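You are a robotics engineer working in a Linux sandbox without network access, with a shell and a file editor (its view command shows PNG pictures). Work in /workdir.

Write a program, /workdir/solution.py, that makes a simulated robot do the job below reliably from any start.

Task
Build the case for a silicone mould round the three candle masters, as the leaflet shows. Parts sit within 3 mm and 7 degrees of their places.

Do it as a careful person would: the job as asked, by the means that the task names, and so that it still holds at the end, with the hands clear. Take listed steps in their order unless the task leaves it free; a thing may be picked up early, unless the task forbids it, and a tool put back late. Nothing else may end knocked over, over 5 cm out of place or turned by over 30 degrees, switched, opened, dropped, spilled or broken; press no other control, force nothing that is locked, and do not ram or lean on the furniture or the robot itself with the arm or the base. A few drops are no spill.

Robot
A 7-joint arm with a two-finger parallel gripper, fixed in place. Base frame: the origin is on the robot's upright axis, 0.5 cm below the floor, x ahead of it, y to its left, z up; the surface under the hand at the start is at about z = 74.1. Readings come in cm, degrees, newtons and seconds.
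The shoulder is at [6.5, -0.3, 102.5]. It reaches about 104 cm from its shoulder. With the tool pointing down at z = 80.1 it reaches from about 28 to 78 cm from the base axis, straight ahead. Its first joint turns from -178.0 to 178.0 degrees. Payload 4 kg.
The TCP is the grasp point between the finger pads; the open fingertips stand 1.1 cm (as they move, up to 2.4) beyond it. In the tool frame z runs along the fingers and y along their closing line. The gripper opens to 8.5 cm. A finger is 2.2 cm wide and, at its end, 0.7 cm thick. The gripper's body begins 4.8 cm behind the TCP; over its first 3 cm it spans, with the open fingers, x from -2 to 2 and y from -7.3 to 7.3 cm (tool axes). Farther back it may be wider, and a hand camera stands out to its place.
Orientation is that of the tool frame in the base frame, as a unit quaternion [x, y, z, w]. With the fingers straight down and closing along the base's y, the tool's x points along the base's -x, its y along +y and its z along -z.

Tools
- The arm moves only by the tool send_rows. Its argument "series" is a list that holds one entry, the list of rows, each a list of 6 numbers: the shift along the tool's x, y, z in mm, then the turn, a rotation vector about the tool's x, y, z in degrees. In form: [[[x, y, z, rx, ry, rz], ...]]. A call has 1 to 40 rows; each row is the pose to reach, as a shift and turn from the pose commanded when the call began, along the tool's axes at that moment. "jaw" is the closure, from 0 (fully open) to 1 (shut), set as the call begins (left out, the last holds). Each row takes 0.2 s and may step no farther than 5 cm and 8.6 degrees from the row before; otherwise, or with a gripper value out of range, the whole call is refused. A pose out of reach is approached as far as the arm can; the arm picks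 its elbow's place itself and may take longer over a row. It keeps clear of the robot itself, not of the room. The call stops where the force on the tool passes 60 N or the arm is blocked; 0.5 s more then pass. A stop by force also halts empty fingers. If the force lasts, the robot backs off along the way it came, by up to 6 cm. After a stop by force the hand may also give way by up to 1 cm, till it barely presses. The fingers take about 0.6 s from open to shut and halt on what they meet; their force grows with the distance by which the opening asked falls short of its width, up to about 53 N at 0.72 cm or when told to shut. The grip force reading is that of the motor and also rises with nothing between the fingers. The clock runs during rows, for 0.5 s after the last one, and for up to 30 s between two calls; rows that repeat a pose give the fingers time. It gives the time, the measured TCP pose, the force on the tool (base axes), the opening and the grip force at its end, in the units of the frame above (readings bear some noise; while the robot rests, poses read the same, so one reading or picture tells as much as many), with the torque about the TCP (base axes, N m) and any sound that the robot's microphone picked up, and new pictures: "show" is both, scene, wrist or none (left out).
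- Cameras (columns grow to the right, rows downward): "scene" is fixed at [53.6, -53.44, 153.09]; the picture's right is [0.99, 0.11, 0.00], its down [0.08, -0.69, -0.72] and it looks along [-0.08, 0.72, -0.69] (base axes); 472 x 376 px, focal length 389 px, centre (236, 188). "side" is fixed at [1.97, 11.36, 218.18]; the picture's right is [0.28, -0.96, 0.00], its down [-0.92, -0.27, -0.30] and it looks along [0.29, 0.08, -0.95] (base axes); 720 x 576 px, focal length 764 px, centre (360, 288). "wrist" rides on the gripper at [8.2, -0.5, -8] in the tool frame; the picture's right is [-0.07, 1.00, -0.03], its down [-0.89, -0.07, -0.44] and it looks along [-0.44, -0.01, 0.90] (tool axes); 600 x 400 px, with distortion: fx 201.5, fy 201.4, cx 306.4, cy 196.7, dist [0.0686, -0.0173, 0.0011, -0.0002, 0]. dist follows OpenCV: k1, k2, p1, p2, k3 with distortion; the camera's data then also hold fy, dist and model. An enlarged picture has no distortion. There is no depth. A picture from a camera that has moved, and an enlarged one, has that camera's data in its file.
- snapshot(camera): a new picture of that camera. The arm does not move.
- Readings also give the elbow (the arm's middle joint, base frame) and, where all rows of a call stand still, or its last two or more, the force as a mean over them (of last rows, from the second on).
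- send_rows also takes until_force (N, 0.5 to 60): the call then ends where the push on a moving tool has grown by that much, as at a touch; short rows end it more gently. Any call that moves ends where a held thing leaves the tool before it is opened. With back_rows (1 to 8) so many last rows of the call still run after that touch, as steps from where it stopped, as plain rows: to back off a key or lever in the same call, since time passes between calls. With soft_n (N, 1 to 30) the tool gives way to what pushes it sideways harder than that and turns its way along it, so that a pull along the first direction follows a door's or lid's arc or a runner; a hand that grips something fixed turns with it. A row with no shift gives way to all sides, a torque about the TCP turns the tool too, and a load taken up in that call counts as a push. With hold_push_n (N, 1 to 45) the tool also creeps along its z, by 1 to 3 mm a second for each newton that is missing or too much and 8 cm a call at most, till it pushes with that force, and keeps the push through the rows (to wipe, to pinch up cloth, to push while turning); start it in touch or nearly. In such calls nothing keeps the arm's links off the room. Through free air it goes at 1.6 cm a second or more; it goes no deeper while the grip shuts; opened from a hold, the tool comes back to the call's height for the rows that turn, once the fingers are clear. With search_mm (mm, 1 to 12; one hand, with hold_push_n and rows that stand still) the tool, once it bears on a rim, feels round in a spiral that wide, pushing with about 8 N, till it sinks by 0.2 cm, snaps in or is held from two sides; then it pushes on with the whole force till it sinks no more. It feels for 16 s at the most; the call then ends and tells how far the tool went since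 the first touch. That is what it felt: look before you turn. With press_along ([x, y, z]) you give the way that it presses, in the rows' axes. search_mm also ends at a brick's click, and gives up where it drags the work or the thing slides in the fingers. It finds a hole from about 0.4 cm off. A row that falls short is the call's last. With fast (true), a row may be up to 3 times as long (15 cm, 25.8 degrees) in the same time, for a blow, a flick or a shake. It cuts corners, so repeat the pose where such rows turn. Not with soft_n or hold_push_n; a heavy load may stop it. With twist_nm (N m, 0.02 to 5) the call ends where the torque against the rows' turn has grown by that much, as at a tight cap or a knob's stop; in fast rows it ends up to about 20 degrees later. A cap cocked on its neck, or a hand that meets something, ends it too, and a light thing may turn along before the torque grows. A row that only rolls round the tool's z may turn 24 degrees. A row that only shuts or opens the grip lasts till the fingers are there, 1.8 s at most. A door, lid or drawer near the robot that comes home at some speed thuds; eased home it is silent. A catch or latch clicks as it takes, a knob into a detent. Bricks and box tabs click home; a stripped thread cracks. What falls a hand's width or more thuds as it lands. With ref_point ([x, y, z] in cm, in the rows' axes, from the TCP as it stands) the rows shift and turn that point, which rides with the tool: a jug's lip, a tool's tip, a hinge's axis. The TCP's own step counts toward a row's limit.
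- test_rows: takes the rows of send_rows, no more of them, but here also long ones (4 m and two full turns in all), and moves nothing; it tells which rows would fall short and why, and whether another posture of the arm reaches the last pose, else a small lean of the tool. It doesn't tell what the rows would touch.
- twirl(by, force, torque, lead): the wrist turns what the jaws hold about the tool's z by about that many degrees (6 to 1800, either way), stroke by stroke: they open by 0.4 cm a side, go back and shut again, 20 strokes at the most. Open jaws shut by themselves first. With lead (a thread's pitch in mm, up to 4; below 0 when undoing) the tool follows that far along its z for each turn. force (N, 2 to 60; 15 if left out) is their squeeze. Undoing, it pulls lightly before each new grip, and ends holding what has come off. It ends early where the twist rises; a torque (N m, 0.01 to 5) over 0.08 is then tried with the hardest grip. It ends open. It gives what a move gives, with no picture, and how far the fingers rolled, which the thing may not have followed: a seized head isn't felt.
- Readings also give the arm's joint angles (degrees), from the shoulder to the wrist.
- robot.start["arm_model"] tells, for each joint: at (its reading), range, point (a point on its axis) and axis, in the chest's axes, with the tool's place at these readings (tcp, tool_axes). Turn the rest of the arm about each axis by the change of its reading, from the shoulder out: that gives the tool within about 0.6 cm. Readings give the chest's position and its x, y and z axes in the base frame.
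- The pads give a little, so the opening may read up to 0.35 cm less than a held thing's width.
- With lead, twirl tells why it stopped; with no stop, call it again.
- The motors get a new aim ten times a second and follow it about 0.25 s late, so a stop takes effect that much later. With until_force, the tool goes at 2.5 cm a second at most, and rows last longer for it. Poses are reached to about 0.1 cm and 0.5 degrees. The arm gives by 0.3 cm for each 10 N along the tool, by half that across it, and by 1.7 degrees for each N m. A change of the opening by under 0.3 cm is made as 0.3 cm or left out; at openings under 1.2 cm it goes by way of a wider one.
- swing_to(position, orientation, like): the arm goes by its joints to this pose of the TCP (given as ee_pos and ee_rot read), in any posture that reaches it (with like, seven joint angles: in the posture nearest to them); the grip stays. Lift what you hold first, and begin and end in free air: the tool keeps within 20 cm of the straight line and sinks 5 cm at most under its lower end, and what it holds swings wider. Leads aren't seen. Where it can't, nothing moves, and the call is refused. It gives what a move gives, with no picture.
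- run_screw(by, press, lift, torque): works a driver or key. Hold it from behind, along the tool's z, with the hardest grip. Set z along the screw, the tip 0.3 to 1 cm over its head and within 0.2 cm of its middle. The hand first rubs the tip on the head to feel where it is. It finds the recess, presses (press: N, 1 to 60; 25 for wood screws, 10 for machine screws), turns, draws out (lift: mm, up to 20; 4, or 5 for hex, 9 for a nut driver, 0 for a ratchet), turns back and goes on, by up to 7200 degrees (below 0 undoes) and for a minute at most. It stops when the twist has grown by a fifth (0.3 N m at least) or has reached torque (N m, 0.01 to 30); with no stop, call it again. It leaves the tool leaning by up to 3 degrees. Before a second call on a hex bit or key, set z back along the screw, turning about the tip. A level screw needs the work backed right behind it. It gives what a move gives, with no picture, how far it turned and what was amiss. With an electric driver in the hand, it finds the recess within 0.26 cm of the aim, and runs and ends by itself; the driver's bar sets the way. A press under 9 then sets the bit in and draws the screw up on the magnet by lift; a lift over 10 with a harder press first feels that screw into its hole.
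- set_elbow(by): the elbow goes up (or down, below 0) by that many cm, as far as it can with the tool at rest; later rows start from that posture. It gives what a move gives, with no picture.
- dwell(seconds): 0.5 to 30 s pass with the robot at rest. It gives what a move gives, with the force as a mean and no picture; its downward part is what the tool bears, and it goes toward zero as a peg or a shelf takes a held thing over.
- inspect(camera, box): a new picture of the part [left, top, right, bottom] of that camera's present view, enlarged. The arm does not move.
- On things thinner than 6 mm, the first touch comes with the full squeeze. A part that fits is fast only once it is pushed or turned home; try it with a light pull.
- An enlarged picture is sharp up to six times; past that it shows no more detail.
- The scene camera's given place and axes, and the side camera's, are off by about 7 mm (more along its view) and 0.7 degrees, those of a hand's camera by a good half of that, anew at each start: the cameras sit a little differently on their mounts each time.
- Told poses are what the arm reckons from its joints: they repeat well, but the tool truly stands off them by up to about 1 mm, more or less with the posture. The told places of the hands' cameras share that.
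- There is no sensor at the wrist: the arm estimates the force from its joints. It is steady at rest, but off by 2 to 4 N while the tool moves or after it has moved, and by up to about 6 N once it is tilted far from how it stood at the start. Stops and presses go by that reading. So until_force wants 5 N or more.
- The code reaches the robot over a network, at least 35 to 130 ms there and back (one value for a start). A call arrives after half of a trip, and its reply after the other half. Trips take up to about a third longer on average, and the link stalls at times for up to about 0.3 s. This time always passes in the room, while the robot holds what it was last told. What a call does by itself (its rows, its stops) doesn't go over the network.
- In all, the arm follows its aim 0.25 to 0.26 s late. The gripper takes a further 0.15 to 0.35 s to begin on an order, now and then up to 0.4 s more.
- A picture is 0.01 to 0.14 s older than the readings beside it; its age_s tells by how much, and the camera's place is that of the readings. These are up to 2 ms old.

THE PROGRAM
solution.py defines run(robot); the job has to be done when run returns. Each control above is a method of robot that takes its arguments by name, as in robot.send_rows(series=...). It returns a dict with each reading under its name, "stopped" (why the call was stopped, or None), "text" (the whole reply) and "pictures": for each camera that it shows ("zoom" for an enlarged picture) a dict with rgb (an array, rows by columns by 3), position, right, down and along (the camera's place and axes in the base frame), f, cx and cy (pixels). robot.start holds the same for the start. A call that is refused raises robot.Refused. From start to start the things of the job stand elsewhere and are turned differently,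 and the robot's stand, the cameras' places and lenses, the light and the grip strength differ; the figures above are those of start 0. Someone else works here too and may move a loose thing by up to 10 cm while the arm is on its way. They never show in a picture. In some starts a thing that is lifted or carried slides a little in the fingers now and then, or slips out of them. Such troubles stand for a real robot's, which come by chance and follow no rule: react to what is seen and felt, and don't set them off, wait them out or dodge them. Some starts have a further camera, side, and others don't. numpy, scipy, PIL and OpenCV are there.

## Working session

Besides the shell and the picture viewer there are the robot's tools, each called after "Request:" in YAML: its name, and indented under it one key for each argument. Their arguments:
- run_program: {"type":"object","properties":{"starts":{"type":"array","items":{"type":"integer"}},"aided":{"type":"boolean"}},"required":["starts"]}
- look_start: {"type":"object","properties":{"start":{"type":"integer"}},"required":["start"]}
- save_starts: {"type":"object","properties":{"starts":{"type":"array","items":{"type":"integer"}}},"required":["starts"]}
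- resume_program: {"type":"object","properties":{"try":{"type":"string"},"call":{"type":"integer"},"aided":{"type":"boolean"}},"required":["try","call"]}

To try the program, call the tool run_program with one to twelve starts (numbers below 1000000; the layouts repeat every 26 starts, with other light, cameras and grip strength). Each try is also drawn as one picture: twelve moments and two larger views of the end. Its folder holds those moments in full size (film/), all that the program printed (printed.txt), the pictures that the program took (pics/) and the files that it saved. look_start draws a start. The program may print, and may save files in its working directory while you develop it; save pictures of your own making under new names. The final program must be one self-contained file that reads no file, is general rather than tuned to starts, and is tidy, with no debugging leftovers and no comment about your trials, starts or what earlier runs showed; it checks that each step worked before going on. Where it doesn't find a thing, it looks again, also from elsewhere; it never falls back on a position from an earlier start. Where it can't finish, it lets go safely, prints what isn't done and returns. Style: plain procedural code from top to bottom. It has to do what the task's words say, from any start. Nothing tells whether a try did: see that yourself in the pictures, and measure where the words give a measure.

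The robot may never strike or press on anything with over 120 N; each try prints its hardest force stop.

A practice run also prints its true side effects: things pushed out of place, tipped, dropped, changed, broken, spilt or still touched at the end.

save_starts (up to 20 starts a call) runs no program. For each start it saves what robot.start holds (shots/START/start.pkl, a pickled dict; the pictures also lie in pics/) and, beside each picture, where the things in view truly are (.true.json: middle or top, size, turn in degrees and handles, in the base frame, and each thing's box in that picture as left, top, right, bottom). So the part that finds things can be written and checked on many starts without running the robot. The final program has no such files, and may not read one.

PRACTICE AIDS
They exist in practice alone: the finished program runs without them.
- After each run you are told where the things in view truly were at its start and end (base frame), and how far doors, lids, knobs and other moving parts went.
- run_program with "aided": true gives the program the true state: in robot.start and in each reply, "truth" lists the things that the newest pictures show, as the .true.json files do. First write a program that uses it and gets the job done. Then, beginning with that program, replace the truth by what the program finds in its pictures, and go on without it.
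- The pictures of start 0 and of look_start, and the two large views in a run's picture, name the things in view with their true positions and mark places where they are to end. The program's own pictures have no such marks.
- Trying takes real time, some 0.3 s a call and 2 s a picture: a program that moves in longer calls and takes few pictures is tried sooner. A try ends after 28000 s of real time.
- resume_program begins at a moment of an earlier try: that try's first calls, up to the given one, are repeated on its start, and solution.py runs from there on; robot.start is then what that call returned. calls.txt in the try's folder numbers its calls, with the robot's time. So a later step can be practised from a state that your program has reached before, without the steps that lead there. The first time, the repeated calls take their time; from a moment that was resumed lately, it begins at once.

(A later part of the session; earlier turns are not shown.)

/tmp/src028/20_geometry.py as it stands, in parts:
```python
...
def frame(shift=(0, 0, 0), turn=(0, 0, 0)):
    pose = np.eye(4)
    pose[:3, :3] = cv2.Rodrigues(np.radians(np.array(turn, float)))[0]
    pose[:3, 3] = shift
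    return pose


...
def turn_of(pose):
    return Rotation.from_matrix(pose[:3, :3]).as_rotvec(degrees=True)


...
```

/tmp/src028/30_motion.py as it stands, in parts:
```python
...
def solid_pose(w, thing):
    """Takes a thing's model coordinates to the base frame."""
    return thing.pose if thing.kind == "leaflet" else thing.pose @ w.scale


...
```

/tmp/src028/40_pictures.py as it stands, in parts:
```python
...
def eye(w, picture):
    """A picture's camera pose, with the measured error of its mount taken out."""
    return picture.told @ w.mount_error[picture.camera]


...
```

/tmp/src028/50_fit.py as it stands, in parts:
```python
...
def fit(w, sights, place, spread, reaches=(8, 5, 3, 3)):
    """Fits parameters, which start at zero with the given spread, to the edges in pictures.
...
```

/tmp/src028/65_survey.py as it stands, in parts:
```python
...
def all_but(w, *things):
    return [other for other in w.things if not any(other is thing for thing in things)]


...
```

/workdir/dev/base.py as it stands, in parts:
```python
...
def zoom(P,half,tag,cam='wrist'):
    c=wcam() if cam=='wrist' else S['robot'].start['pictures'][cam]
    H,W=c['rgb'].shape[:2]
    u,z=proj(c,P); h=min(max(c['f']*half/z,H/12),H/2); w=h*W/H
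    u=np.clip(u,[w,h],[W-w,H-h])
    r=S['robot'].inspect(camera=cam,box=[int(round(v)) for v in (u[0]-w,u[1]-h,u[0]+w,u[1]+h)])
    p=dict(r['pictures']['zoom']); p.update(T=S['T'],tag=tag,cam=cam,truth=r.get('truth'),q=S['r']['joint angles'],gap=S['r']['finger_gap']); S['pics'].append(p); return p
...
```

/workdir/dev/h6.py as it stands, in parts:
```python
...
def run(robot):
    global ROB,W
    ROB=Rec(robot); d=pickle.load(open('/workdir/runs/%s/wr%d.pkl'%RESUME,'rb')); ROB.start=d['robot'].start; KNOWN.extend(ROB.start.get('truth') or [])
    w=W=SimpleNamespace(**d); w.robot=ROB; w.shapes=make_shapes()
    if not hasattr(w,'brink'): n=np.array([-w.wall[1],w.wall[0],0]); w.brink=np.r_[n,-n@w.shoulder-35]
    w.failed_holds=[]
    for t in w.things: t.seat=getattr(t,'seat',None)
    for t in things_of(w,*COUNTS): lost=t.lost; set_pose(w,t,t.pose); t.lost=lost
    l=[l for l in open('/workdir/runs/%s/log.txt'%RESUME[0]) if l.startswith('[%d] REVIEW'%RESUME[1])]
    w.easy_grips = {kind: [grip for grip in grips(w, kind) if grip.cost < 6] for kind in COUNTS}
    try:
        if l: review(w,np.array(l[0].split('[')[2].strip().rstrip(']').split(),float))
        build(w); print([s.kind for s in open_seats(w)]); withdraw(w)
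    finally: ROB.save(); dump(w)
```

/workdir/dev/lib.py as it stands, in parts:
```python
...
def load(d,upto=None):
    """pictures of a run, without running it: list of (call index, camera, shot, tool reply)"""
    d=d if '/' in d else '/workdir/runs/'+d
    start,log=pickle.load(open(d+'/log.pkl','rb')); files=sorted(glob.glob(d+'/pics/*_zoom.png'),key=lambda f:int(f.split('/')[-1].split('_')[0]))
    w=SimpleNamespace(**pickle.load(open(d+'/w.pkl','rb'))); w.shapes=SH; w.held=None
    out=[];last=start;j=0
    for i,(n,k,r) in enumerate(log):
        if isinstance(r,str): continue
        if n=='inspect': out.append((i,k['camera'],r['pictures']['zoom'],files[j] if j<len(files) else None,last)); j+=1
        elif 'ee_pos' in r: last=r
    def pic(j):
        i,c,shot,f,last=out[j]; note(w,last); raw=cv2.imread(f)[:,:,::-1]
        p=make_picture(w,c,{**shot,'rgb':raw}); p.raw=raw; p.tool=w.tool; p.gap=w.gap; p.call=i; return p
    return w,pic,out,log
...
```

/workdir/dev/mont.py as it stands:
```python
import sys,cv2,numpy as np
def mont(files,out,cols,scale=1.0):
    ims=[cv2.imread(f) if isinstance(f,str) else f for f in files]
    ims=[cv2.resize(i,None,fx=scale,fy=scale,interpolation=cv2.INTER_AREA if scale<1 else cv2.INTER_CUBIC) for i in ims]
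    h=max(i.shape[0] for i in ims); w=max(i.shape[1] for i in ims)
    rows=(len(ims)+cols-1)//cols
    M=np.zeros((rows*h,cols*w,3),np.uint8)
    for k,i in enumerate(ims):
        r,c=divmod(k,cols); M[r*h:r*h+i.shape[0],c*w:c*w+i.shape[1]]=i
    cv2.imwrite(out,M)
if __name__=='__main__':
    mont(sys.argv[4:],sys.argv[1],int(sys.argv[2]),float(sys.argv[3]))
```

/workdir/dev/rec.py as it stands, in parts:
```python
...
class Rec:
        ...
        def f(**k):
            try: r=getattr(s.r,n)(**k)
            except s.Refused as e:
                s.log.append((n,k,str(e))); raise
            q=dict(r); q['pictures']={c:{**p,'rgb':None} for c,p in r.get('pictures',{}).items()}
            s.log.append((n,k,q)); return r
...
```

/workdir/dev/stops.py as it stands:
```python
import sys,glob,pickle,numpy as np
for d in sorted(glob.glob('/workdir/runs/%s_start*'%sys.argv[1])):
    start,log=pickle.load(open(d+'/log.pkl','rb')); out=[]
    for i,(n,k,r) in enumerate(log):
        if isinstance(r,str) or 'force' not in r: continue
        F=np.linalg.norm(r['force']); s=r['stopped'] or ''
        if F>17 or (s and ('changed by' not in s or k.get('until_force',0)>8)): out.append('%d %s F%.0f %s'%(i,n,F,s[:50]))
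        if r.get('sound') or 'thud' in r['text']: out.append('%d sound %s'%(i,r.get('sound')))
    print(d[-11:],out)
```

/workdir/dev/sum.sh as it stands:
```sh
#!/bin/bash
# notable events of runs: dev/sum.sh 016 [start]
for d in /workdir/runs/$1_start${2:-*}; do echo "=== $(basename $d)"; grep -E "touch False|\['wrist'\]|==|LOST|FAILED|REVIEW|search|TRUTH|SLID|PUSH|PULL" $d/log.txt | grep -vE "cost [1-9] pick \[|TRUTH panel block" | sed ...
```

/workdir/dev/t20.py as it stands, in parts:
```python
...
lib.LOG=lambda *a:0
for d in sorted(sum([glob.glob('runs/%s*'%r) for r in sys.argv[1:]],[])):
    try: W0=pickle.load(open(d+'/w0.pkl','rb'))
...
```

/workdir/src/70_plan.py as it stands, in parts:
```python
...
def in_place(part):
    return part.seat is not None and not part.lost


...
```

Request:
run_program:
  starts: [243,244,245,246,247,248,249,250,251,252,253,254]
  aided: true

```text
start 243: the program ran to its end; ended at 654 s after 382 calls; force stops 0; side effects: none; picture: runs/029_start243/film.png
truly, at the start (base frame, cm): mould case plate middle [50.3, 35.4, 75.3], turned 7.0 degrees; corner post middle [53.6, 17.0, 78.2], turned -52.0 degrees; corner post middle [50.0, 10.7, 78.2], turned -60.0 degrees; corner post middle [60.3, 7.0, 78.2], turned -103.0 degrees; corner post middle [71.2, -1.4, 78.2], turned -55.0 degrees; bubble candle master middle [25.6, 46.1, 76.6], turned 28.0 degrees; fluted candle master middle [60.4, 64.1, 76.6], turned 171.0 degrees; stepped candle master middle [20.1, 56.3, 76.6], turned -80.0 degrees; long wall panel middle [34.0, 57.0, 77.8], turned 106.0 degrees; short wall panel middle [29.7, 55.8, 77.8], turned 106.0 degrees; tie bar middle [25.6, 73.4, 74.9], turned 54.0 degrees; long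 wall panel middle [67.9, 16.0, 77.8], turned 131.0 degrees; short wall panel middle [64.5, 13.0, 77.8], turned 131.0 degrees; tie bar middle [73.7, -12.4, 74.9], turned 16.0 degrees; panel block middle [31.8, 56.4, 75.1], turned -74.0 degrees
truly, at the end (base frame, cm): mould case plate middle [50.3, 35.4, 75.3], turned 7.0 degrees; corner post middle [39.5, 38.8, 78.9], turned 7.0 degrees; corner post middle [59.8, 41.5, 78.9], turned -83.0 degrees; corner post middle [61.1, 31.8, 78.9], turned -82.0 degrees; corner post middle [40.7, 29.2, 78.9], turned 8.0 degrees; bubble candle master middle [44.1, 34.6, 78.1], turned 7.0 degrees; fluted candle master middle [50.3, 35.3, 78.1], turned -173.0 degrees; stepped candle master middle [56.4, 36.2, 78.1], turned -173.0 degrees; long wall panel middle [49.6, 40.2, 78.7], turned 7.0 degrees; short wall panel middle [40.0, 34.0, 78.7], turned 98.0 degrees; tie bar middle [60.5, 36.7, 82.7], turned 8.0 degrees; long wall panel middle [50.9, 30.5, 78.7], turned -173.0 degrees; short wall panel middle [60.4, 36.7, 78.7], turned -82.0 degrees; tie bar middle [40.1, 34.0, 82.7], turned -173.0 degrees; panel block middle [31.7, 56.4, 75.1], turned -74.0 degrees
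The case is built.

start 244: the program ran to its end; ended at 587 s after 361 calls; force stops 0; side effects: none; picture: runs/029_start244/film.png
truly, at the start (base frame, cm): mould case plate middle [51.3, 35.7, 75.9], turned -80.0 degrees; corner post middle [63.8, 16.8, 78.9], turned -72.0 degrees; corner post middle [57.5, 8.0, 78.9], turned -91.0 degrees; corner post middle [58.0, 1.6, 78.9], turned -45.0 degrees; corner post middle [28.5, 30.9, 78.9], turned -39.0 degrees; bubble candle master middle [29.8, 56.4, 77.2], turned -148.0 degrees; fluted candle master middle [27.8, 41.2, 77.2], turned 154.0 degrees; stepped candle master middle [55.4, -6.2, 77.2], turned 146.0 degrees; long wall panel middle [49.3, 65.2, 78.4], turned 118.0 degrees; short wall panel middle [45.2, 63.1, 78.4], turned 118.0 degrees; tie bar middle [15.9, 67.7, 75.5], turned 171.0 degrees; long wall panel middle [76.2, 5.0, 78.4], turned 100.0 degrees; short wall panel middle [71.7, 4.2, 78.4], turned 100.0 degrees; tie bar middle [39.6, 15.0, 75.5], turned 48.0 degrees
truly, at the end (base frame, cm): mould case plate middle [51.3, 35.7, 75.9], turned -80.0 degrees; corner post middle [44.6, 45.3, 79.7], turned -80.0 degrees; corner post middle [48.1, 24.6, 79.7], turned -80.0 degrees; corner post middle [54.5, 46.9, 79.7], turned 10.0 degrees; corner post middle [57.9, 26.2, 79.7], turned -81.0 degrees; bubble candle master middle [50.3, 42.0, 78.8], turned -170.0 degrees; fluted candle master middle [51.3, 35.7, 78.8], turned -170.0 degrees; stepped candle master middle [52.4, 29.5, 78.8], turned -171.0 degrees; long wall panel middle [46.3, 34.9, 79.4], turned 100.0 degrees; short wall panel middle [53.0, 25.4, 79.4], turned 10.0 degrees; tie bar middle [53.1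, 25.4, 83.6], turned 100.0 degrees; long wall panel middle [56.2, 36.6, 79.4], turned -81.0 degrees; short wall panel middle [49.6, 46.1, 79.4], turned -170.0 degrees; tie bar middle [49.5, 46.1, 83.6], turned 99.0 degrees
The case is built.

start 245: the program ran to its end; ended at 700 s after 398 calls; force stops 0; side effects: none; picture: runs/029_start245/film.png
truly, at the start (base frame, cm): mould case plate middle [33.6, 31.8, 73.6], turned -148.0 degrees; corner post middle [38.0, 57.5, 76.8], turned -47.0 degrees; corner post middle [48.0, 26.8, 76.8], turned -41.0 degrees; corner post middle [50.3, 7.8, 76.8], turned -5.0 degrees; corner post middle [51.3, 2.4, 76.8], turned -81.0 degrees; bubble candle master middle [6.2, 51.2, 75.0], turned 131.0 degrees; fluted candle master middle [55.6, 20.0, 75.1], turned -42.0 degrees; stepped candle master middle [24.1, 43.4, 75.0], turned 169.0 degrees; long wall panel middle [15.3, 66.8, 76.3], turned 110.0 degrees; short wall panel middle [10.8, 65.2, 76.3], turned 110.0 degrees; tie bar middle [-5.7, 67.2, 73.2], turned 44.0 degrees; long wall panel middle [73.4, 26.1, 76.3], turned 134.0 degrees; short wall panel middle [69.9, 22.8, 76.3], turned 134.0 degrees; tie bar middle [72.5, 0.4, 73.2], turned -22.0 degrees
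truly, at the end (base frame, cm): mould case plate middle [33.6, 31.8, 73.6], turned -148.0 degrees; corner post middle [27.2, 21.6, 77.6], turned -58.0 degrees; corner post middle [45.7, 33.3, 77.6], turned -58.0 degrees; corner post middle [40.1, 42.0, 77.6], turned -58.0 degrees; corner post middle [21.6, 30.3, 77.6], turned -58.0 degrees; bubble candle master middle [28.1, 28.4, 76.7], turned 32.0 degrees; fluted candle master middle [33.6, 31.8, 76.7], turned -58.0 degrees; stepped candle master middle [39.2, 35.3, 76.7], turned 122.0 degrees; long wall panel middle [30.9, 36.2, 77.4], turned 32.0 degrees; short wall panel middle [24.4, 26.0, 77.4], turned 122.0 degrees; tie bar middle [42.9, 37.6, 81.8], turned 32.0 degrees; long wall panel middle [36.4, 27.4, 77.4], turned -148.0 degrees; short wall panel middle [42.9, 37.7, 77.4], turned 122.0 degrees; tie bar middle [24.4, 26.0, 81.8], turned 32.0 degrees
The case is built.

start 246: the program ran to its end; ended at 823 s after 496 calls; force stops 0; side effects: none; picture: runs/029_start246/film.png
truly, at the start (base frame, cm): mould case plate middle [34.5, 58.2, 75.7], turned 22.0 degrees; corner post middle [47.7, 49.1, 78.7], turned -65.0 degrees; corner post middle [43.9, 37.5, 78.7], turned -59.0 degrees; corner post middle [45.2, 26.3, 78.7], turned -69.0 degrees; corner post middle [49.5, 36.0, 78.7], turned -70.0 degrees; bubble candle master middle [29.0, 43.8, 77.0], turned -124.0 degrees; fluted candle master middle [-0.2, 72.8, 77.1], turned -114.0 degrees; stepped candle master middle [21.0, 48.9, 77.0], turned 15.0 degrees; long wall panel middle [12.0, 79.8, 78.3], turned 143.0 degrees; short wall panel middle [9.6, 76.7, 78.3], turned 143.0 degrees; tie bar middle [-1.1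, 63.4, 75.3], turned -111.0 degrees; long wall panel middle [62.3, 43.0, 78.3], turned 153.0 degrees; short wall panel middle [60.5, 39.5, 78.3], turned 153.0 degrees; tie bar middle [66.5, 21.2, 75.3], turned 88.0 degrees; panel block middle [61.4, 41.3, 75.5], turned -27.0 degrees
truly, at the end (base frame, cm): mould case plate middle [34.5, 58.2, 75.7], turned 22.0 degrees; corner post middle [27.9, 51.1, 79.5], turned 22.0 degrees; corner post middle [24.7, 58.8, 79.5], turned 21.0 degrees; corner post middle [41.0, 65.4, 79.5], turned -68.0 degrees; corner post middle [44.2, 57.7, 79.5], turned -67.0 degrees; bubble candle master middle [29.6, 56.3, 78.6], turned -68.0 degrees; fluted candle master middle [34.5, 58.3, 78.7], turned 112.0 degrees; stepped candle master middle [39.4, 60.2, 78.6], turned 22.0 degrees; long wall panel middle [36.0, 54.3, 79.3], turned 22.0 degrees; short wall panel middle [42.6, 61.6, 79.3], turned 112.0 degrees; tie bar middle [42.6, 61.6, 83.5], turned -158.0 degrees; long wall panel middle [32.9, 62.2, 79.3], turned -158.0 degrees; short wall panel middle [26.3, 55.0, 79.3], turned 112.0 degrees; tie bar middle [26.3, 55.0, 83.5], turned -158.0 degrees; panel block middle [61.4, 41.2, 75.5], turned -27.0 degrees
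Not in place: short panel

start 247: the program ran to its end; ended at 663 s after 373 calls; force stops 0; side effects: none; picture: runs/029_start247/film.png
truly, at the start (base frame, cm): mould case plate middle [49.3, 33.3, 76.3], turned -171.0 degrees; corner post middle [52.5, 24.9, 79.6], turned -54.0 degrees; corner post middle [48.8, 0.7, 79.6], turned -43.0 degrees; corner post middle [54.6, 9.0, 79.6], turned -59.0 degrees; corner post middle [74.5, -3.9, 79.6], turned -39.0 degrees; bubble candle master middle [21.2, 53.2, 77.8], turned 79.0 degrees; fluted candle master middle [18.4, 46.4, 77.8], turned -158.0 degrees; stepped candle master middle [47.3, 52.8, 77.8], turned -147.0 degrees; long wall panel middle [37.5, 54.2, 79.1], turned 119.0 degrees; short wall panel middle [34.1, 52.3, 79.1], turned 119.0 degrees; tie bar middle [29.4, 38.7, 75.9], turned -63.0 degrees; long wall panel middle [80.3, 14.2, 79.1], turned 119.0 degrees; short wall panel middle [76.8, 12.3, 79.1], turned 119.0 degrees; tie bar middle [59.2, -7.9, 75.9], turned 177.0 degrees; panel block middle [78.5, 13.2, 76.1], turned -61.0 degrees
truly, at the end (base frame, cm): mould case plate middle [49.3, 33.3, 76.3], turned -171.0 degrees; corner post middle [58.8, 30.4, 80.5], turned -81.0 degrees; corner post middle [57.6, 38.8, 80.5], turned 9.0 degrees; corner post middle [39.9, 36.1, 80.5], turned 9.0 degrees; corner post middle [41.2, 27.8, 80.5], turned 99.0 degrees; bubble candle master middle [44.1, 32.5, 79.5], turned 9.0 degrees; fluted candle master middle [49.4, 33.3, 79.6], turned 99.0 degrees; stepped candle master middle [54.7, 34.1, 79.5], turned -171.0 degrees; long wall panel middle [48.8, 37.5, 80.2], turned 9.0 degrees; short wall panel middle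 [40.6, 31.9, 80.2], turned -81.0 degrees; tie bar middle [40.6, 31.9, 84.9], turned 8.0 degrees; long wall panel middle [50.1, 29.1, 80.2], turned -171.0 degrees; short wall panel middle [58.2, 34.6, 80.2], turned -81.0 degrees; tie bar middle [58.2, 34.6, 84.9], turned 9.0 degrees; panel block middle [78.5, 13.2, 76.1], turned -61.0 degrees
The case is built.

start 248: the program ran to its end; ended at 671 s after 382 calls; force stops 0; side effects: none; picture: runs/029_start248/film.png
truly, at the start (base frame, cm): mould case plate middle [39.3, 53.6, 76.7], turned -89.0 degrees; corner post middle [35.1, 31.9, 80.0], turned -40.0 degrees; corner post middle [38.6, 27.3, 80.0], turned -34.0 degrees; corner post middle [57.9, 19.3, 80.0], turned -63.0 degrees; corner post middle [59.7, 23.4, 80.0], turned -49.0 degrees; bubble candle master middle [31.0, 80.9, 78.2], turned -38.0 degrees; fluted candle master middle [14.5, 57.6, 78.2], turned 0.0 degrees; stepped candle master middle [3.8, 64.0, 78.2], turned 43.0 degrees; long wall panel middle [23.4, 78.6, 79.5], turned 140.0 degrees; short wall panel middle [20.9, 75.6, 79.5], turned 140.0 degrees; tie bar middle [13.3, 69.3, 76.3], turned -10.0 degrees; long wall panel middle [58.0, 44.2, 79.5], turned 160.0 degrees; short wall panel middle [56.6, 40.5, 79.5], turned 160.0 degrees; tie bar middle [42.5, 29.5, 76.3], turned 38.0 degrees
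truly, at the end (base frame, cm): mould case plate middle [39.3, 53.6, 76.7], turned -89.0 degrees; corner post middle [43.5, 62.6, 80.9], turned 1.0 degrees; corner post middle [43.7, 44.7, 80.9], turned 91.0 degrees; corner post middle [34.9, 62.6, 80.9], turned -90.0 degrees; corner post middle [35.1, 44.6, 80.9], turned 1.0 degrees; bubble candle master middle [39.3, 58.9, 79.9], turned 1.0 degrees; fluted candle master middle [39.4, 53.6, 80.0], turned 0.0 degrees; stepped candle master middle [39.4, 48.2, 79.9], turned 90.0 degrees; long wall panel middle [35.0, 53.6, 80.6], turned 91.0 degrees; short wall panel middle [39.4, 44.6, 80.6], turned 1.0 degrees; tie bar middle [39.4, 44.6, 85.3], turned -89.0 degrees; long wall panel middle [43.6, 53.7, 80.6], turned -90.0 degrees; short wall panel middle [39.2, 62.6, 80.6], turned -179.0 degrees; tie bar middle [39.2, 62.6, 85.3], turned -89.0 degrees
The case is built.

start 249: the program ran to its end; ended at 679 s after 390 calls; force stops 0; side effects: none; picture: runs/029_start249/film.png
truly, at the start (base frame, cm): mould case plate middle [37.3, 50.8, 75.6], turned -165.0 degrees; corner post middle [41.0, 28.4, 78.7], turned -54.0 degrees; corner post middle [47.7, 31.3, 78.7], turned -58.0 degrees; corner post middle [44.1, 25.8, 78.7], turned -91.0 degrees; corner post middle [48.8, 20.2, 78.7], turned -37.0 degrees; bubble candle master middle [10.6, 53.7, 77.0], turned 169.0 degrees; fluted candle master middle [2.2, 70.8, 77.0], turned 121.0 degrees; stepped candle master middle [21.9, 38.2, 77.0], turned 118.0 degrees; long wall panel middle [25.5, 70.8, 78.2], turned 109.0 degrees; short wall panel middle [21.6, 69.4, 78.2], turned 109.0 degrees; tie bar middle [-3.7, 80.2, 75.2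], turned -146.0 degrees; long wall panel middle [62.4, 36.5, 78.2], turned 132.0 degrees; short wall panel middle [59.3, 33.7, 78.2], turned 132.0 degrees; tie bar middle [74.2, 19.1, 75.2], turned 29.0 degrees; panel block middle [60.8, 35.1, 75.4], turned -48.0 degrees; leaflet middle [65.6, 61.0, 87.3], turned -50.0 degrees
truly, at the end (base frame, cm): mould case plate middle [37.3, 50.8, 75.6], turned -165.0 degrees; corner post middle [47.6, 48.8, 79.5], turned -165.0 degrees; corner post middle [26.9, 52.8, 79.5], turned 14.0 degrees; corner post middle [29.2, 44.1, 79.5], turned 15.0 degrees; corner post middle [45.4, 57.6, 79.5], turned 13.0 degrees; bubble candle master middle [31.7, 49.4, 78.6], turned -166.0 degrees; fluted candle master middle [37.3, 50.8, 78.6], turned 14.0 degrees; stepped candle master middle [42.8, 52.3, 78.6], turned 104.0 degrees; long wall panel middle [38.4, 46.5, 79.2], turned 14.0 degrees; short wall panel middle [46.5, 53.2, 79.2], turned 105.0 degrees; tie bar middle [46.5, 53.2, 83.5], turned -165.0 degrees; long wall panel middle [36.1, 55.3, 79.2], turned -165.0 degrees; tie bar middle [28.0, 48.5, 83.5], turned -165.0 degrees; panel block middle [60.8, 35.1, 75.4], turned -48.0 degrees; leaflet middle [65.6, 61.0, 87.3], turned -50.0 degrees
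The case is built.

start 250: the program ran to its end; ended at 604 s after 360 calls; force stops 0; side effects: none; picture: runs/029_start250/film.png
truly, at the start (base frame, cm): mould case plate middle [40.5, 41.7, 71.5], turned 121.0 degrees; corner post middle [53.0, 23.6, 74.3], turned -24.0 degrees; corner post middle [47.8, 21.0, 74.3], turned -41.0 degrees; corner post middle [43.2, 64.2, 74.3], turned -73.0 degrees; corner post middle [58.2, 17.7, 74.3], turned -32.0 degrees; bubble candle master middle [22.9, 49.3, 72.7], turned -113.0 degrees; fluted candle master middle [63.5, 7.6, 72.8], turned 70.0 degrees; stepped candle master middle [58.0, 38.5, 72.7], turned -155.0 degrees; long wall panel middle [32.0, 66.2, 73.9], turned 99.0 degrees; short wall panel middle [27.9, 65.5, 73.9], turned 99.0 degrees; tie bar middle [15.7, 62.9, 71.1], turned -4.0 degrees; long wall panel middle [70.0, 22.9, 73.9], turned 130.0 degrees; short wall panel middle [66.8, 20.2, 73.9], turned 130.0 degrees; tie bar middle [36.4, 26.7, 71.1], turned 38.0 degrees; panel block middle [68.4, 21.5, 71.3], turned -50.0 degrees
truly, at the end (base frame, cm): mould case plate middle [40.5, 41.7, 71.5], turned 121.0 degrees; corner post middle [39.5, 52.2, 75.1], turned -59.0 degrees; corner post middle [49.3, 35.9, 75.1], turned -59.0 degrees; corner post middle [31.7, 47.6, 75.1], turned -59.0 degrees; corner post middle [41.5, 31.2, 75.1], turned -59.0 degrees; bubble candle master middle [37.6, 46.6, 74.2], turned -149.0 degrees; fluted candle master middle [40.5, 41.8, 74.3], turned -149.0 degrees; stepped candle master middle [43.4, 36.9, 74.2], turned -59.0 degrees; long wall panel middle [36.6, 39.4, 74.8], turned 121.0 degrees; short wall panel middle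 [45.3, 33.5, 74.8], turned 31.0 degrees; tie bar middle [35.6, 49.9, 78.8], turned -59.0 degrees; long wall panel middle [44.4, 44.0, 74.8], turned -59.0 degrees; short wall panel middle [35.6, 49.8, 74.8], turned -149.0 degrees; tie bar middle [45.4, 33.6, 78.8], turned -59.0 degrees; panel block middle [29.9, 65.8, 71.3], turned -81.0 degrees
The case is built.

start 251: the program ran to its end; ended at 2266 s after 995 calls; force stops 0; side effects: none; picture: runs/029_start251/film.png
truly, at the start (base frame, cm): mould case plate middle [43.2, 44.4, 80.4], turned -160.0 degrees; corner post middle [35.6, 20.2, 83.8], turned -64.0 degrees; corner post middle [51.3, 19.1, 83.8], turned -6.0 degrees; corner post middle [17.9, 49.2, 83.8], turned -6.0 degrees; corner post middle [14.4, 56.1, 83.8], turned -70.0 degrees; bubble candle master middle [48.4, 9.8, 81.9], turned 59.0 degrees; fluted candle master middle [55.2, 9.2, 82.0], turned 168.0 degrees; stepped candle master middle [-2.0, 74.2, 81.9], turned 50.0 degrees; long wall panel middle [30.8, 66.4, 83.3], turned 148.0 degrees; short wall panel middle [28.5, 62.7, 83.3], turned 148.0 degrees; tie bar middle [4.4, 62.1, 80.0], turned -142.0 degrees; long wall panel middle [57.7, 28.6, 83.3], turned 135.0 degrees; short wall panel middle [54.6, 25.4, 83.3], turned 135.0 degrees; tie bar middle [72.8, 9.8, 80.0], turned 41.0 degrees
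truly, at the end (base frame, cm): mould case plate middle [43.2, 44.5, 80.4], turned -160.0 degrees; corner post middle [51.1, 52.3, 84.7], turned -70.0 degrees; corner post middle [32.2, 45.5, 84.7], turned 110.0 degrees; corner post middle [54.3, 43.4, 84.7], turned -70.0 degrees; corner post middle [35.4, 36.6, 84.7], turned -70.0 degrees; bubble candle master middle [37.6, 42.4, 83.7], turned 110.0 degrees; fluted candle master middle [43.3, 44.5, 83.7], turned -160.0 degrees; stepped candle master middle [48.9, 46.5, 83.7], turned -70.0 degrees; long wall panel middle [44.9, 40.0, 84.4], turned 20.0 degrees; short wall panel middle [52.7, 47.9, 84.4], turned 110.0 degrees; tie bar middle [33.8, 41.0, 89.1], turned -160.0 degrees; long wall panel middle [41.7, 48.9, 84.4], turned -160.0 degrees; short wall panel middle [33.9, 41.0, 84.4], turned -70.0 degrees; tie bar middle [52.7, 47.9, 89.1], turned -160.0 degrees
Not in place: stepped master, long panel, short panel

start 252: the program ran to its end; ended at 733 s after 436 calls; force stops 0; side effects: none; picture: runs/029_start252/film.png
truly, at the start (base frame, cm): mould case plate middle [42.0, 45.0, 68.4], turned 157.0 degrees; corner post middle [56.2, 35.5, 71.3], turned -48.0 degrees; corner post middle [27.4, 34.6, 71.3], turned -35.0 degrees; corner post middle [50.7, 19.3, 71.3], turned -22.0 degrees; corner post middle [68.4, 24.2, 71.3], turned -42.0 degrees; bubble candle master middle [25.3, 39.7, 69.7], turned 40.0 degrees; fluted candle master middle [61.3, 28.0, 69.7], turned 157.0 degrees; stepped candle master middle [15.1, 66.9, 69.7], turned 61.0 degrees; long wall panel middle [29.5, 75.5, 70.9], turned 137.0 degrees; short wall panel middle [26.6, 72.4, 70.9], turned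 137.0 degrees; tie bar middle [1.3, 59.5, 68.1], turned -146.0 degrees; long wall panel middle [70.9, 39.2, 70.9], turned 144.0 degrees; short wall panel middle [68.4, 35.8, 70.9], turned 144.0 degrees; tie bar middle [41.5, 31.0, 68.1], turned -137.0 degrees
truly, at the end (base frame, cm): mould case plate middle [42.0, 45.0, 68.4], turned 157.0 degrees; corner post middle [49.1, 37.0, 72.1], turned 157.0 degrees; corner post middle [52.7, 45.4, 72.1], turned -23.0 degrees; corner post middle [35.0, 53.0, 72.1], turned -23.0 degrees; corner post middle [31.3, 44.6, 72.1], turned -25.0 degrees; bubble candle master middle [36.7, 47.3, 71.2], turned 156.0 degrees; fluted candle master middle [42.0, 45.0, 71.3], turned 157.0 degrees; stepped candle master middle [47.4, 42.7, 71.2], turned -23.0 degrees; long wall panel middle [40.2, 40.8, 71.8], turned 157.0 degrees; short wall panel middle [51.0, 41.2, 71.8], turned 67.0 degrees; tie bar middle [50.9, 41.2, 75.9], turned 157.0 degrees; long wall panel middle [43.9, 49.3, 71.8], turned 157.0 degrees; short wall panel middle [33.2, 48.8, 71.8], turned -113.0 degrees; tie bar middle [33.1, 48.8, 75.9], turned -23.0 degrees; panel block middle [28.0, 73.9, 68.2], turned -43.0 degrees
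The case is built.

start 253: the program ran to its end; ended at 587 s after 360 calls; force stops 0; side effects: none; picture: runs/029_start253/film.png
truly, at the start (base frame, cm): mould case plate middle [49.6, 18.9, 76.3], turned 39.0 degrees; corner post middle [40.6, -1.8, 79.3], turned -40.0 degrees; corner post middle [47.5, -3.5, 79.3], turned -107.0 degrees; corner post middle [45.4, -9.6, 79.3], turned -77.0 degrees; corner post middle [44.3, -16.2, 79.3], turned -116.0 degrees; bubble candle master middle [39.2, 36.1, 77.6], turned 107.0 degrees; fluted candle master middle [56.2, 51.2, 77.7], turned 38.0 degrees; stepped candle master middle [30.3, 71.4, 77.6], turned -70.0 degrees; long wall panel middle [47.2, 49.2, 78.9], turned 117.0 degrees; short wall panel middle [43.2, 47.2, 78.9], turned 117.0 degrees; tie bar middle [31.1, 40.7, 75.9], turned 104.0 degrees; long wall panel middle [63.8, -5.4, 78.9], turned 132.0 degrees; short wall panel middle [60.5, -8.4, 78.9], turned 132.0 degrees; tie bar middle [50.8, -23.9, 75.9], turned -25.0 degrees; panel block middle [45.2, 48.2, 76.1], turned -63.0 degrees
truly, at the end (base frame, cm): mould case plate middle [49.6, 18.9, 76.3], turned 39.0 degrees; corner post middle [44.8, 8.7, 80.1], turned 41.0 degrees; corner post middle [54.4, 29.0, 80.1], turned -51.0 degrees; corner post middle [60.5, 21.5, 80.1], turned 39.0 degrees; corner post middle [38.7, 16.2, 80.1], turned -51.0 degrees; bubble candle master middle [54.3, 22.8, 79.2], turned 129.0 degrees; fluted candle master middle [49.6, 18.9, 79.3], turned 39.0 degrees; stepped candle master middle [44.9, 15.0, 79.2], turned 39.0 degrees; long wall panel middle [46.5, 22.6, 79.9], turned 39.0 degrees; short wall panel middle [41.7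, 12.4, 79.9], turned -51.0 degrees; tie bar middle [57.5, 25.3, 84.1], turned 39.0 degrees; long wall panel middle [52.6, 15.1, 79.9], turned -141.0 degrees; short wall panel middle [57.5, 25.3, 79.9], turned -51.0 degrees; tie bar middle [41.7, 12.4, 84.1], turned 39.0 degrees; panel block middle [45.2, 48.2, 76.1], turned -63.0 degrees
The case is built.

start 254: the program ran to its end; ended at 623 s after 382 calls; force stops 0; side effects: none; picture: runs/029_start254/film.png
truly, at the start (base frame, cm): mould case plate middle [47.8, 37.1, 66.5], turned 132.0 degrees; corner post middle [59.2, 15.4, 69.1], turned -88.0 degrees; corner post middle [47.1, 14.2, 69.1], turned -47.0 degrees; corner post middle [62.1, 11.6, 69.1], turned -49.0 degrees; corner post middle [58.7, 8.5, 69.1], turned -46.0 degrees; bubble candle master middle [57.3, 59.3, 67.7], turned -11.0 degrees; fluted candle master middle [30.0, 57.2, 67.7], turned 37.0 degrees; stepped candle master middle [30.9, 48.2, 67.7], turned 180.0 degrees; long wall panel middle [39.9, 68.8, 68.7], turned 141.0 degrees; short wall panel middle [37.0, 65.3, 68.7], turned 141.0 degrees; tie bar middle [22.6, 65.4, 66.2], turned -95.0 degrees; long wall panel middle [72.0, 17.4, 68.7], turned 125.0 degrees; short wall panel middle [68.3, 14.8, 68.7], turned 125.0 degrees; tie bar middle [58.2, 3.8, 66.2], turned 117.0 degrees; panel block middle [70.1, 16.1, 66.4], turned -55.0 degrees
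truly, at the end (base frame, cm): mould case plate middle [48.1, 37.4, 66.5], turned 132.0 degrees; corner post middle [37.7, 41.8, 69.7], turned -48.0 degrees; corner post middle [58.6, 33.0, 69.7], turned -48.0 degrees; corner post middle [51.3, 26.5, 69.7], turned 42.0 degrees; corner post middle [44.9, 48.3, 69.7], turned -48.0 degrees; bubble candle master middle [43.9, 41.9, 69.0], turned -48.0 degrees; fluted candle master middle [48.0, 37.4, 69.0], turned 132.0 degrees; stepped candle master middle [52.1, 32.8, 69.0], turned 41.0 degrees; long wall panel middle [44.5, 34.1, 69.5], turned -48.0 degrees; short wall panel middle [54.9, 29.7, 69.5], turned 42.0 degrees; tie bar middle [54.9, 29.7, 73.1], turned -48.0 degrees; long wall panel middle [51.7, 40.6, 69.5], turned 132.0 degrees; short wall panel middle [41.3, 45.0, 69.5], turned -138.0 degrees; tie bar middle [41.3, 45.1, 73.1], turned 132.0 degrees; panel block middle [70.1, 16.1, 66.4], turned -55.0 degrees
The case is built.
```

```bash
cd /workdir; dev/sum.sh 029 '*' 9 | grep -v "^\[[0-9]*\] == "; python3 dev/stops.py 029 | cut -c1-220; for k in 246 251; do n=$(grep -m1 -n "REVIEW" <(tac runs/029_start$k/log.txt | sed '/== tie/q' | tac) | cut -d: -f1); tac runs/029_start$k/log.txt | sed '/== tie/q' | tac | sed -n "$n,$((n+18))p" | sed -E 's/  */ /g; s/\b0\././g' | cut -c1-140; done
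```

```text
=== 029_start243
[128] hold SLID [ 0.02 0.01 -0.5 ] [-0.08 -1.12 0.07] [77 46] [91 46] 
[371] REVIEW [50.22 35.35 74.15]
=== 029_start244
[94] PUSH [ 0.05 -0.01 0.22]
[350] REVIEW [51.26 35.75 74.64]
=== 029_start245
[120] GRASP FAILED row 5: SLIP 3.52 6.07
[123] REVIEW [24.26 43.43 78.47]
[133] search stepped 0.79 (([24.45, 44.4 , 75.08]), ([-0.01, -0.01, 1. ]))
[134] TRUTH stepped [24.3, 44.4, 75.0] -171.0 0 z0 0.0
[385] REVIEW [33.72 31.79 72.39]
=== 029_start246
[115] hold SLID [ 0.01 0. -0.25] [ 0.02 -0.36 0.3 ] [99 8] [110 8] 
[136] hold SLID [ 0.06 0.05 -0.51] [ 0.13 -0.48 0.3 ] [72 75] [76 75] 
[327] hold SLID [-0.01 -0. -0.48] [-0.12 -1.31 0.07] [101 66] [114 77] 
[348] hold SLID [-0.1 -0. -0.48] [-0.43 -1.11 -0.08] [97 29] [113 30] 
[354] hold SLID [-0.01 -0. 0.37] [-0.03 0.74 0.7 ] [99 80] [111 95] 
[365] REVIEW [34.49 58.19 74.46]
[374] search short 0.71 (([49.77, 74.46, 79.48]), ([-0.04, -0.62, 0.78]))
[378] REVIEW [51.53 75.32 77. ]
[387] search short 0.69 False
=== 029_start247
[362] REVIEW [49.42 33.31 75.02]
=== 029_start248
[106] GRASP FAILED None 5.85 -0.08
[109] REVIEW [ 3.65 64.08 75.46]
[119] search stepped 0.8 (([ 7.15, 59.19, 78.24]), ([0., 0., 1.]))
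[120] TRUTH stepped [7.2, 59.1, 78.2] 47.0 0 z0 0.0
[367] REVIEW [39.25 53.68 75.39]
=== 029_start249
[289] PUSH [ 0.07 -0.08 0.47]
[294] hold SLID [-0.01 -0. -0.34] [-0.07 -0.26 -0.03] [111 137] [136 146] rolled
[379] REVIEW [37.23 50.84 74.38]
=== 029_start250
[350] REVIEW [40.57 41.68 70.29]
=== 029_start251
[342] REVIEW [43.26 44.51 79.08]
[351] search long 0.69 False
[351] search tie 0.69 False
[352] REVIEW [45.05 40.07 80.85]
[361] search long 0.69 False
[361] search tie 0.69 False
[362] REVIEW [27.86 56.81 80.85]
[372] search fluted 0.69 False
[372] search long 0.69 False
=== 029_start252
[136] hold SLID [-0.08 -0.01 -0.25] [-0.18 0.68 0.18] [79 60] [87 65] 
[202] GRASP FAILED row 8: SLIP 0.0 11.09
[205] REVIEW [56.22 35.53 78.33]
[214] search post 0.85 (([61.82, 32.07, 68.29]), ([0.01, 1. , 0. ]))
[215] TRUTH corner post [61.7, 32.1, 68.3] 61.0 90 z0 0.0
[239] hold SLID [ 0.9 -0.02 -1.35] [ 0.07 -0.54 0.01] [77 0] [92 0] 
[246] hold SLID [ 0.08 0.04 -0.41] [-0.19 0.32 -0.12] [73 78] [93 89] 
=== 029_start253
[349] REVIEW [49.61 18.9 75.11]
=== 029_start254
[69] hold SLID [-0.05 0. -0.32] [0.02 3.2 0.01] [110 66] [129 66] 
[135] LOST SLIP 0.0
[138] REVIEW [53.04 21.37 75.71]
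[147] search post 0.8 (([51.88, 19.71, 69.02]), ([0., 0., 1.]))
[148] TRUTH mould case plate [48.0, 37.3, 66.5] 132.0 0 z0 0.1
[148] TRUTH corner post [51.9, 19.6, 69.1] -47.0 0 z0 0.1
[210] PUSH [0.06 0. 0.25]
[336] hold SLID [ 0.04 0.03 -0.76] [-0.23 0.48 0.08] [96 90] [124 114] 
29_start243 []
29_start244 ['93 send_rows F3 stopped in row 3: the force on the tool changed by']
29_start245 ['119 send_rows F1 stopped in row 5: the held thing left the tool; th']
29_start246 []
29_start247 []
29_start248 []
29_start249 ['288 send_rows F2 stopped in row 3: the force on the tool changed by']
29_start250 []
29_start251 []
29_start252 ['201 send_rows F4 stopped in row 8: the held thing left the tool; th', '235 send_rows F4 stopped in row 1: the held thing left the tool; th']
29_start253 []
29_start254 ['134 swing_to F2 the held thing left the tool; the commanded pose i', '134 sound None', '209 send_rows F1 stopped in row 3: the force on the tool changed by']
[365] REVIEW [34.49 58.19 74.46]
[374] confirm plate [ . .01 . . . .03 .01 -.01] [169 160 167 152 15] [169 165 167 153 15]
[374] confirm bubble [ .04 -.05 .02 -.11 .11 -.01 . . ] [ 74 41 112 97 0] [ 75 65 121 113 0]
[374] confirm fluted [ .01 .02 .04 .03 -.03 -.28 . . ] [106 130 88 112 0] [135 149 119 141 0]
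[374] confirm stepped [-.05 -.01 .05 -.15 -.01 .88 . . ] [ 92 134 70 93 0] [ 93 145 74 101 0]
[374] confirm post [ .09 .09 -. .2 .07 4.36 . . ] [ 54 0 114 55 0] [ 54 0 114 60 0]
[374] confirm post [-.01 .06 . . .09 -.41 . . ] [ 7 90 0 80 0] [ 7 105 0 83 0]
[374] confirm post [ .01 .14 . -.01 -.04 6.21 . -. ] [ 78 72 8 129 1] [ 85 86 8 129 43]
[374] confirm post [-.04 .05 . -.12 .1 1.25 . . ] [80 0 55 22 0] [96 0 56 22 0]
[374] confirm long [. .05 .01 .27 .04 .08 . . ] [ 99 172 109 159 0] [ 99 177 109 164 0]
[374] confirm short [. .02 . .02 .01 .08 . . ] [ 1 5 0 50 0] [ 1 14 0 50 0]
[374] confirm long [ .01 .05 -.01 -.06 -.35 -.29 . . ] [176 25 175 162 0] [176 84 179 164 0]
[374] confirm short [-. -.07 . .04 -. -.43 . . ] [ 4 0 0 15 0] [27 0 4 16 0]
[374] confirm tie [ .05 .04 .03 -.06 .03 .09 .02 .01] [126 126 73 86 61] [131 130 78 134 61]
[374] confirm tie [ .07 .01 .04 -.05 .06 .04 . . ] [144 18 156 155 0] [148 33 156 156 0]
[374] search short .71 (array([49.77, 74.46, 79.48]), array([-.04, -.62, .78]))
[375] TRUTH panel block [10.8, 78.2, 75.5] -37.0 0 z0 .0
[375] == short 613.6 cost 6 pick [-8. 38.] put [-7. .] x0.2 w0.4 r88 -> seat
[378] confirm short [-.04 -.04 -.08 .19 .14 -.73 . -. ] [73 62] [212 90]
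[342] REVIEW [43.26 44.51 79.08]
[351] confirm plate [ .13 -.02 . . -. -.05 -.01 .02] [137 162 127 98 179] [166 165 168 167 180]
[351] still block [ .13 .03 .13 .1 -.46 .2 .02 -.03] [38 52 53 13 42] [68 57 54 76 43]
[351] still block [-.06 -.37 .15 .91 .64 1.17 -.03 -.01] [30 11 23 40 55] [ 53 17 44 124 69]
[351] confirm bubble [-.09 -.07 -. .04 .02 .77 .02 -. ] [72 43 52 37 34] [80 46 84 81 34]
[351] confirm fluted [-.1 -.06 .04 -.03 -.07 1.56 .03 -.03] [ 96 120 73 32 83] [131 147 132 122 87]
[351] confirm stepped [ .02 .16 -.02 -. .12 .84 -.01 .04] [19 81 97 94 50] [ 94 148 99 120 50]
[351] confirm post [ .24 .33 -. .07 .01 .1 -. -. ] [ 0 6 10 136 5] [ 0 86 10 142 5]
[351] confirm post [-.2 .03 -. -.06 -.18 .25 .09 .01] [87 30 53 0 50] [106 30 57 13 50]
[351] confirm post [-.04 .12 . -.13 .02 -1.93 .03 -. ] [53 0 89 19 90] [ 53 0 117 57 90]
[351] confirm post [ .09 .11 -. .1 .12 -9.33 -. -. ] [ 0 39 73 86 89] [ 7 63 87 86 89]
[351] confirm long [ .01 .13 -.06 1.61 -.05 -.16 -. -.01] [ 89 61 91 84 134] [180 89 175 164 177]
[351] confirm short [-.01 -.27 . -. -.03 -3.14 . . ] [ 0 0 6 12 0] [ 0 0 6 12 0]
[351] confirm long [-. -.08 .01 -.12 .03 -.04 .01 .06] [ 17 163 75 52 89] [108 170 101 164 92]
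[351] confirm short [-. -.08 .01 -.09 -.03 .39 -.01 .01] [ 0 13 0 44 23] [ 2 13 0 47 23]
[351] confirm tie [-.01 .03 -.01 -.07 .02 -.44 -.05 .03] [ 88 0 25 108 156] [122 1 133 156 156]
[351] confirm tie [-.13 .03 .07 -.09 .06 .1 -.03 .03] [ 24 133 29 3 155] [156 138 64 77 156]
[351] search long .69 False
[351] search tie .69 False
```

```bash
cd /workdir && python3 -c "
import cv2
im=cv2.imread('runs/029_start249/film.png'); print(im.shape)
import glob; fs=sorted(glob.glob('runs/029_start249/pics/*zoom.png'),key=lambda f:int(f.split('/')[-1].split('_')[0]))[-5:-1]
import sys; sys.path.insert(0,'dev'); from mont import mont
mont([cv2.imread(f) for f in fs],'pics/m1.png',2,0.8)"
```

```text
(1000, 1280, 3)
```

View /workdir/pics/m1.png

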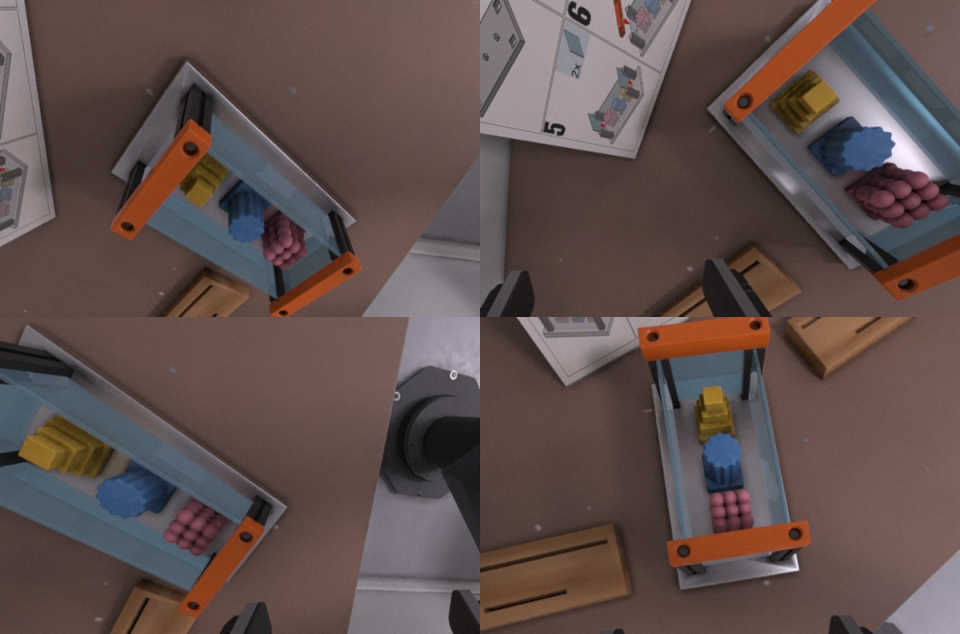

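```bash
cd /workdir && cat > dev/t22.py <<'E'
# per-picture camera shift in the final review
from lib import *
import re
for d in sorted(sum([glob.glob('runs/%s*'%r) for r in sys.argv[1:]],[])):
    L=open(d+'/log.txt').read(); i=[m.start() for m in re.finditer('== tie',L)][1]; n=int(re.findall(r'\[(\d+)\] REVIEW',L[i:])[0])
    w,pic,out,log=load(d); vars(w).update(pickle.load(open(d+'/wr%d.pkl'%n,'rb'))); P=[pic(j) for j in range(len(out)) if n<=out[j][0]<n+9]; s=''
    T=[w.plate]+[t for t in w.things if in_place(t)]
    for p in P:
        r=fit(w,[(t.kind,p,all_but(w,t)) for t in T],lambda v:[frame((*v,0))@inv(eye(w,p))@solid_pose(w,t) for t in T],(.3,.3),(8,5,3)); s+=' (%.2f %.2f) %.2f'%(*r.values,r.share)
    print(d[-3:],s.replace('0.','.'),'age %.2f'%np.mean([log[p.call][2]['pictures']['zoom'].get('age_s',0) for p in P]),w.mount_error['wrist'][:3,3],turn_of(w.mount_error['wrist']))
E
python3 dev/t22.py 029
```

```text
243  (-.03 -.00) .90 (-.01 -.02) .92 (-.03 -.06) .86 (-.01 -.05) .91 (-.03 .02) .99 age 0.03 [ 0.4   0.08 -0.65] [-0.04 -0.17 -0.23]
244  (-.04 .02) .93 (-.01 -.01) .85 (-.02 .00) .90 (.03 .00) .95 (-.01 -.02) .99 age 0.04 [-0.13  0.04  0.69] [0.22 0.44 0.36]
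245  (.03 -.03) .92 (.03 .01) .86 (.02 -.05) .84 age 0.12 [ 0.05 -0.6  -0.05] [-0.05  0.01 -0.15]
246  (.01 .04) .92 (.03 .01) .89 (-.01 .05) .94 (-.08 -.04) .95 (.02 .02) .97 age 0.12 [-0.23 -0.2  -0.12] [ 0.3   0.18 -0.19]
247  (-.03 -.11) .94 (-.02 -.08) .88 (-.02 -.07) .92 (-.03 -.03) .94 (.06 .06) .95 age 0.10 [ 0.01 -0.28 -0.84] [ 0.08 -0.06 -0.  ]
248  (.01 .07) .93 (.06 .03) .89 (-.04 .03) .88 (.01 .00) .93 (.02 -.06) .98 age 0.04 [ 0.01 -0.21 -0.22] [-0.09  0.06  0.21]
249  (.03 .11) .94 (.00 .05) .95 (.01 .01) .96 (-.01 -.07) .93 (-.07 -.03) .98 age 0.12 [-0.11  0.09 -1.09] [0.   0.24 0.17]
250  (.04 .04) .96 (-.00 .06) .89 (-.03 -.09) .90 (.05 .00) .96 (.08 -.01) .98 age 0.09 [0.25 0.19 0.28] [ 0.16 -0.42  0.37]
251  (.14 -.04) .86 (.00 -.13) .92 (-.05 .04) .81 (-.26 -.10) .86 (.07 .02) .94 age 0.05 [0.01 0.2  0.75] [-0.47 -0.31 -0.4 ]
252  (-.03 -.00) .96 (.02 .01) .86 (-.01 -.05) .91 (-.04 -.03) .91 (.03 .06) .99 age 0.04 [ 0.19 -0.33  0.12] [ 0.25  0.01 -0.1 ]
253  (-.02 -.01) .90 (.11 -.03) .81 (-.02 -.01) .86 (.04 .05) .92 (-.01 .00) .98 age 0.04 [0.14 0.42 0.67] [-0.13  0.08 -0.32]
254  (-.12 -.05) .92 (-.16 -.04) .88 (-.13 -.05) .89 (-.04 -.09) .95 (.18 .02) .97 age 0.04 [-0.16 -0.04  0.58] [ 0.53  0.06 -0.35]
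```

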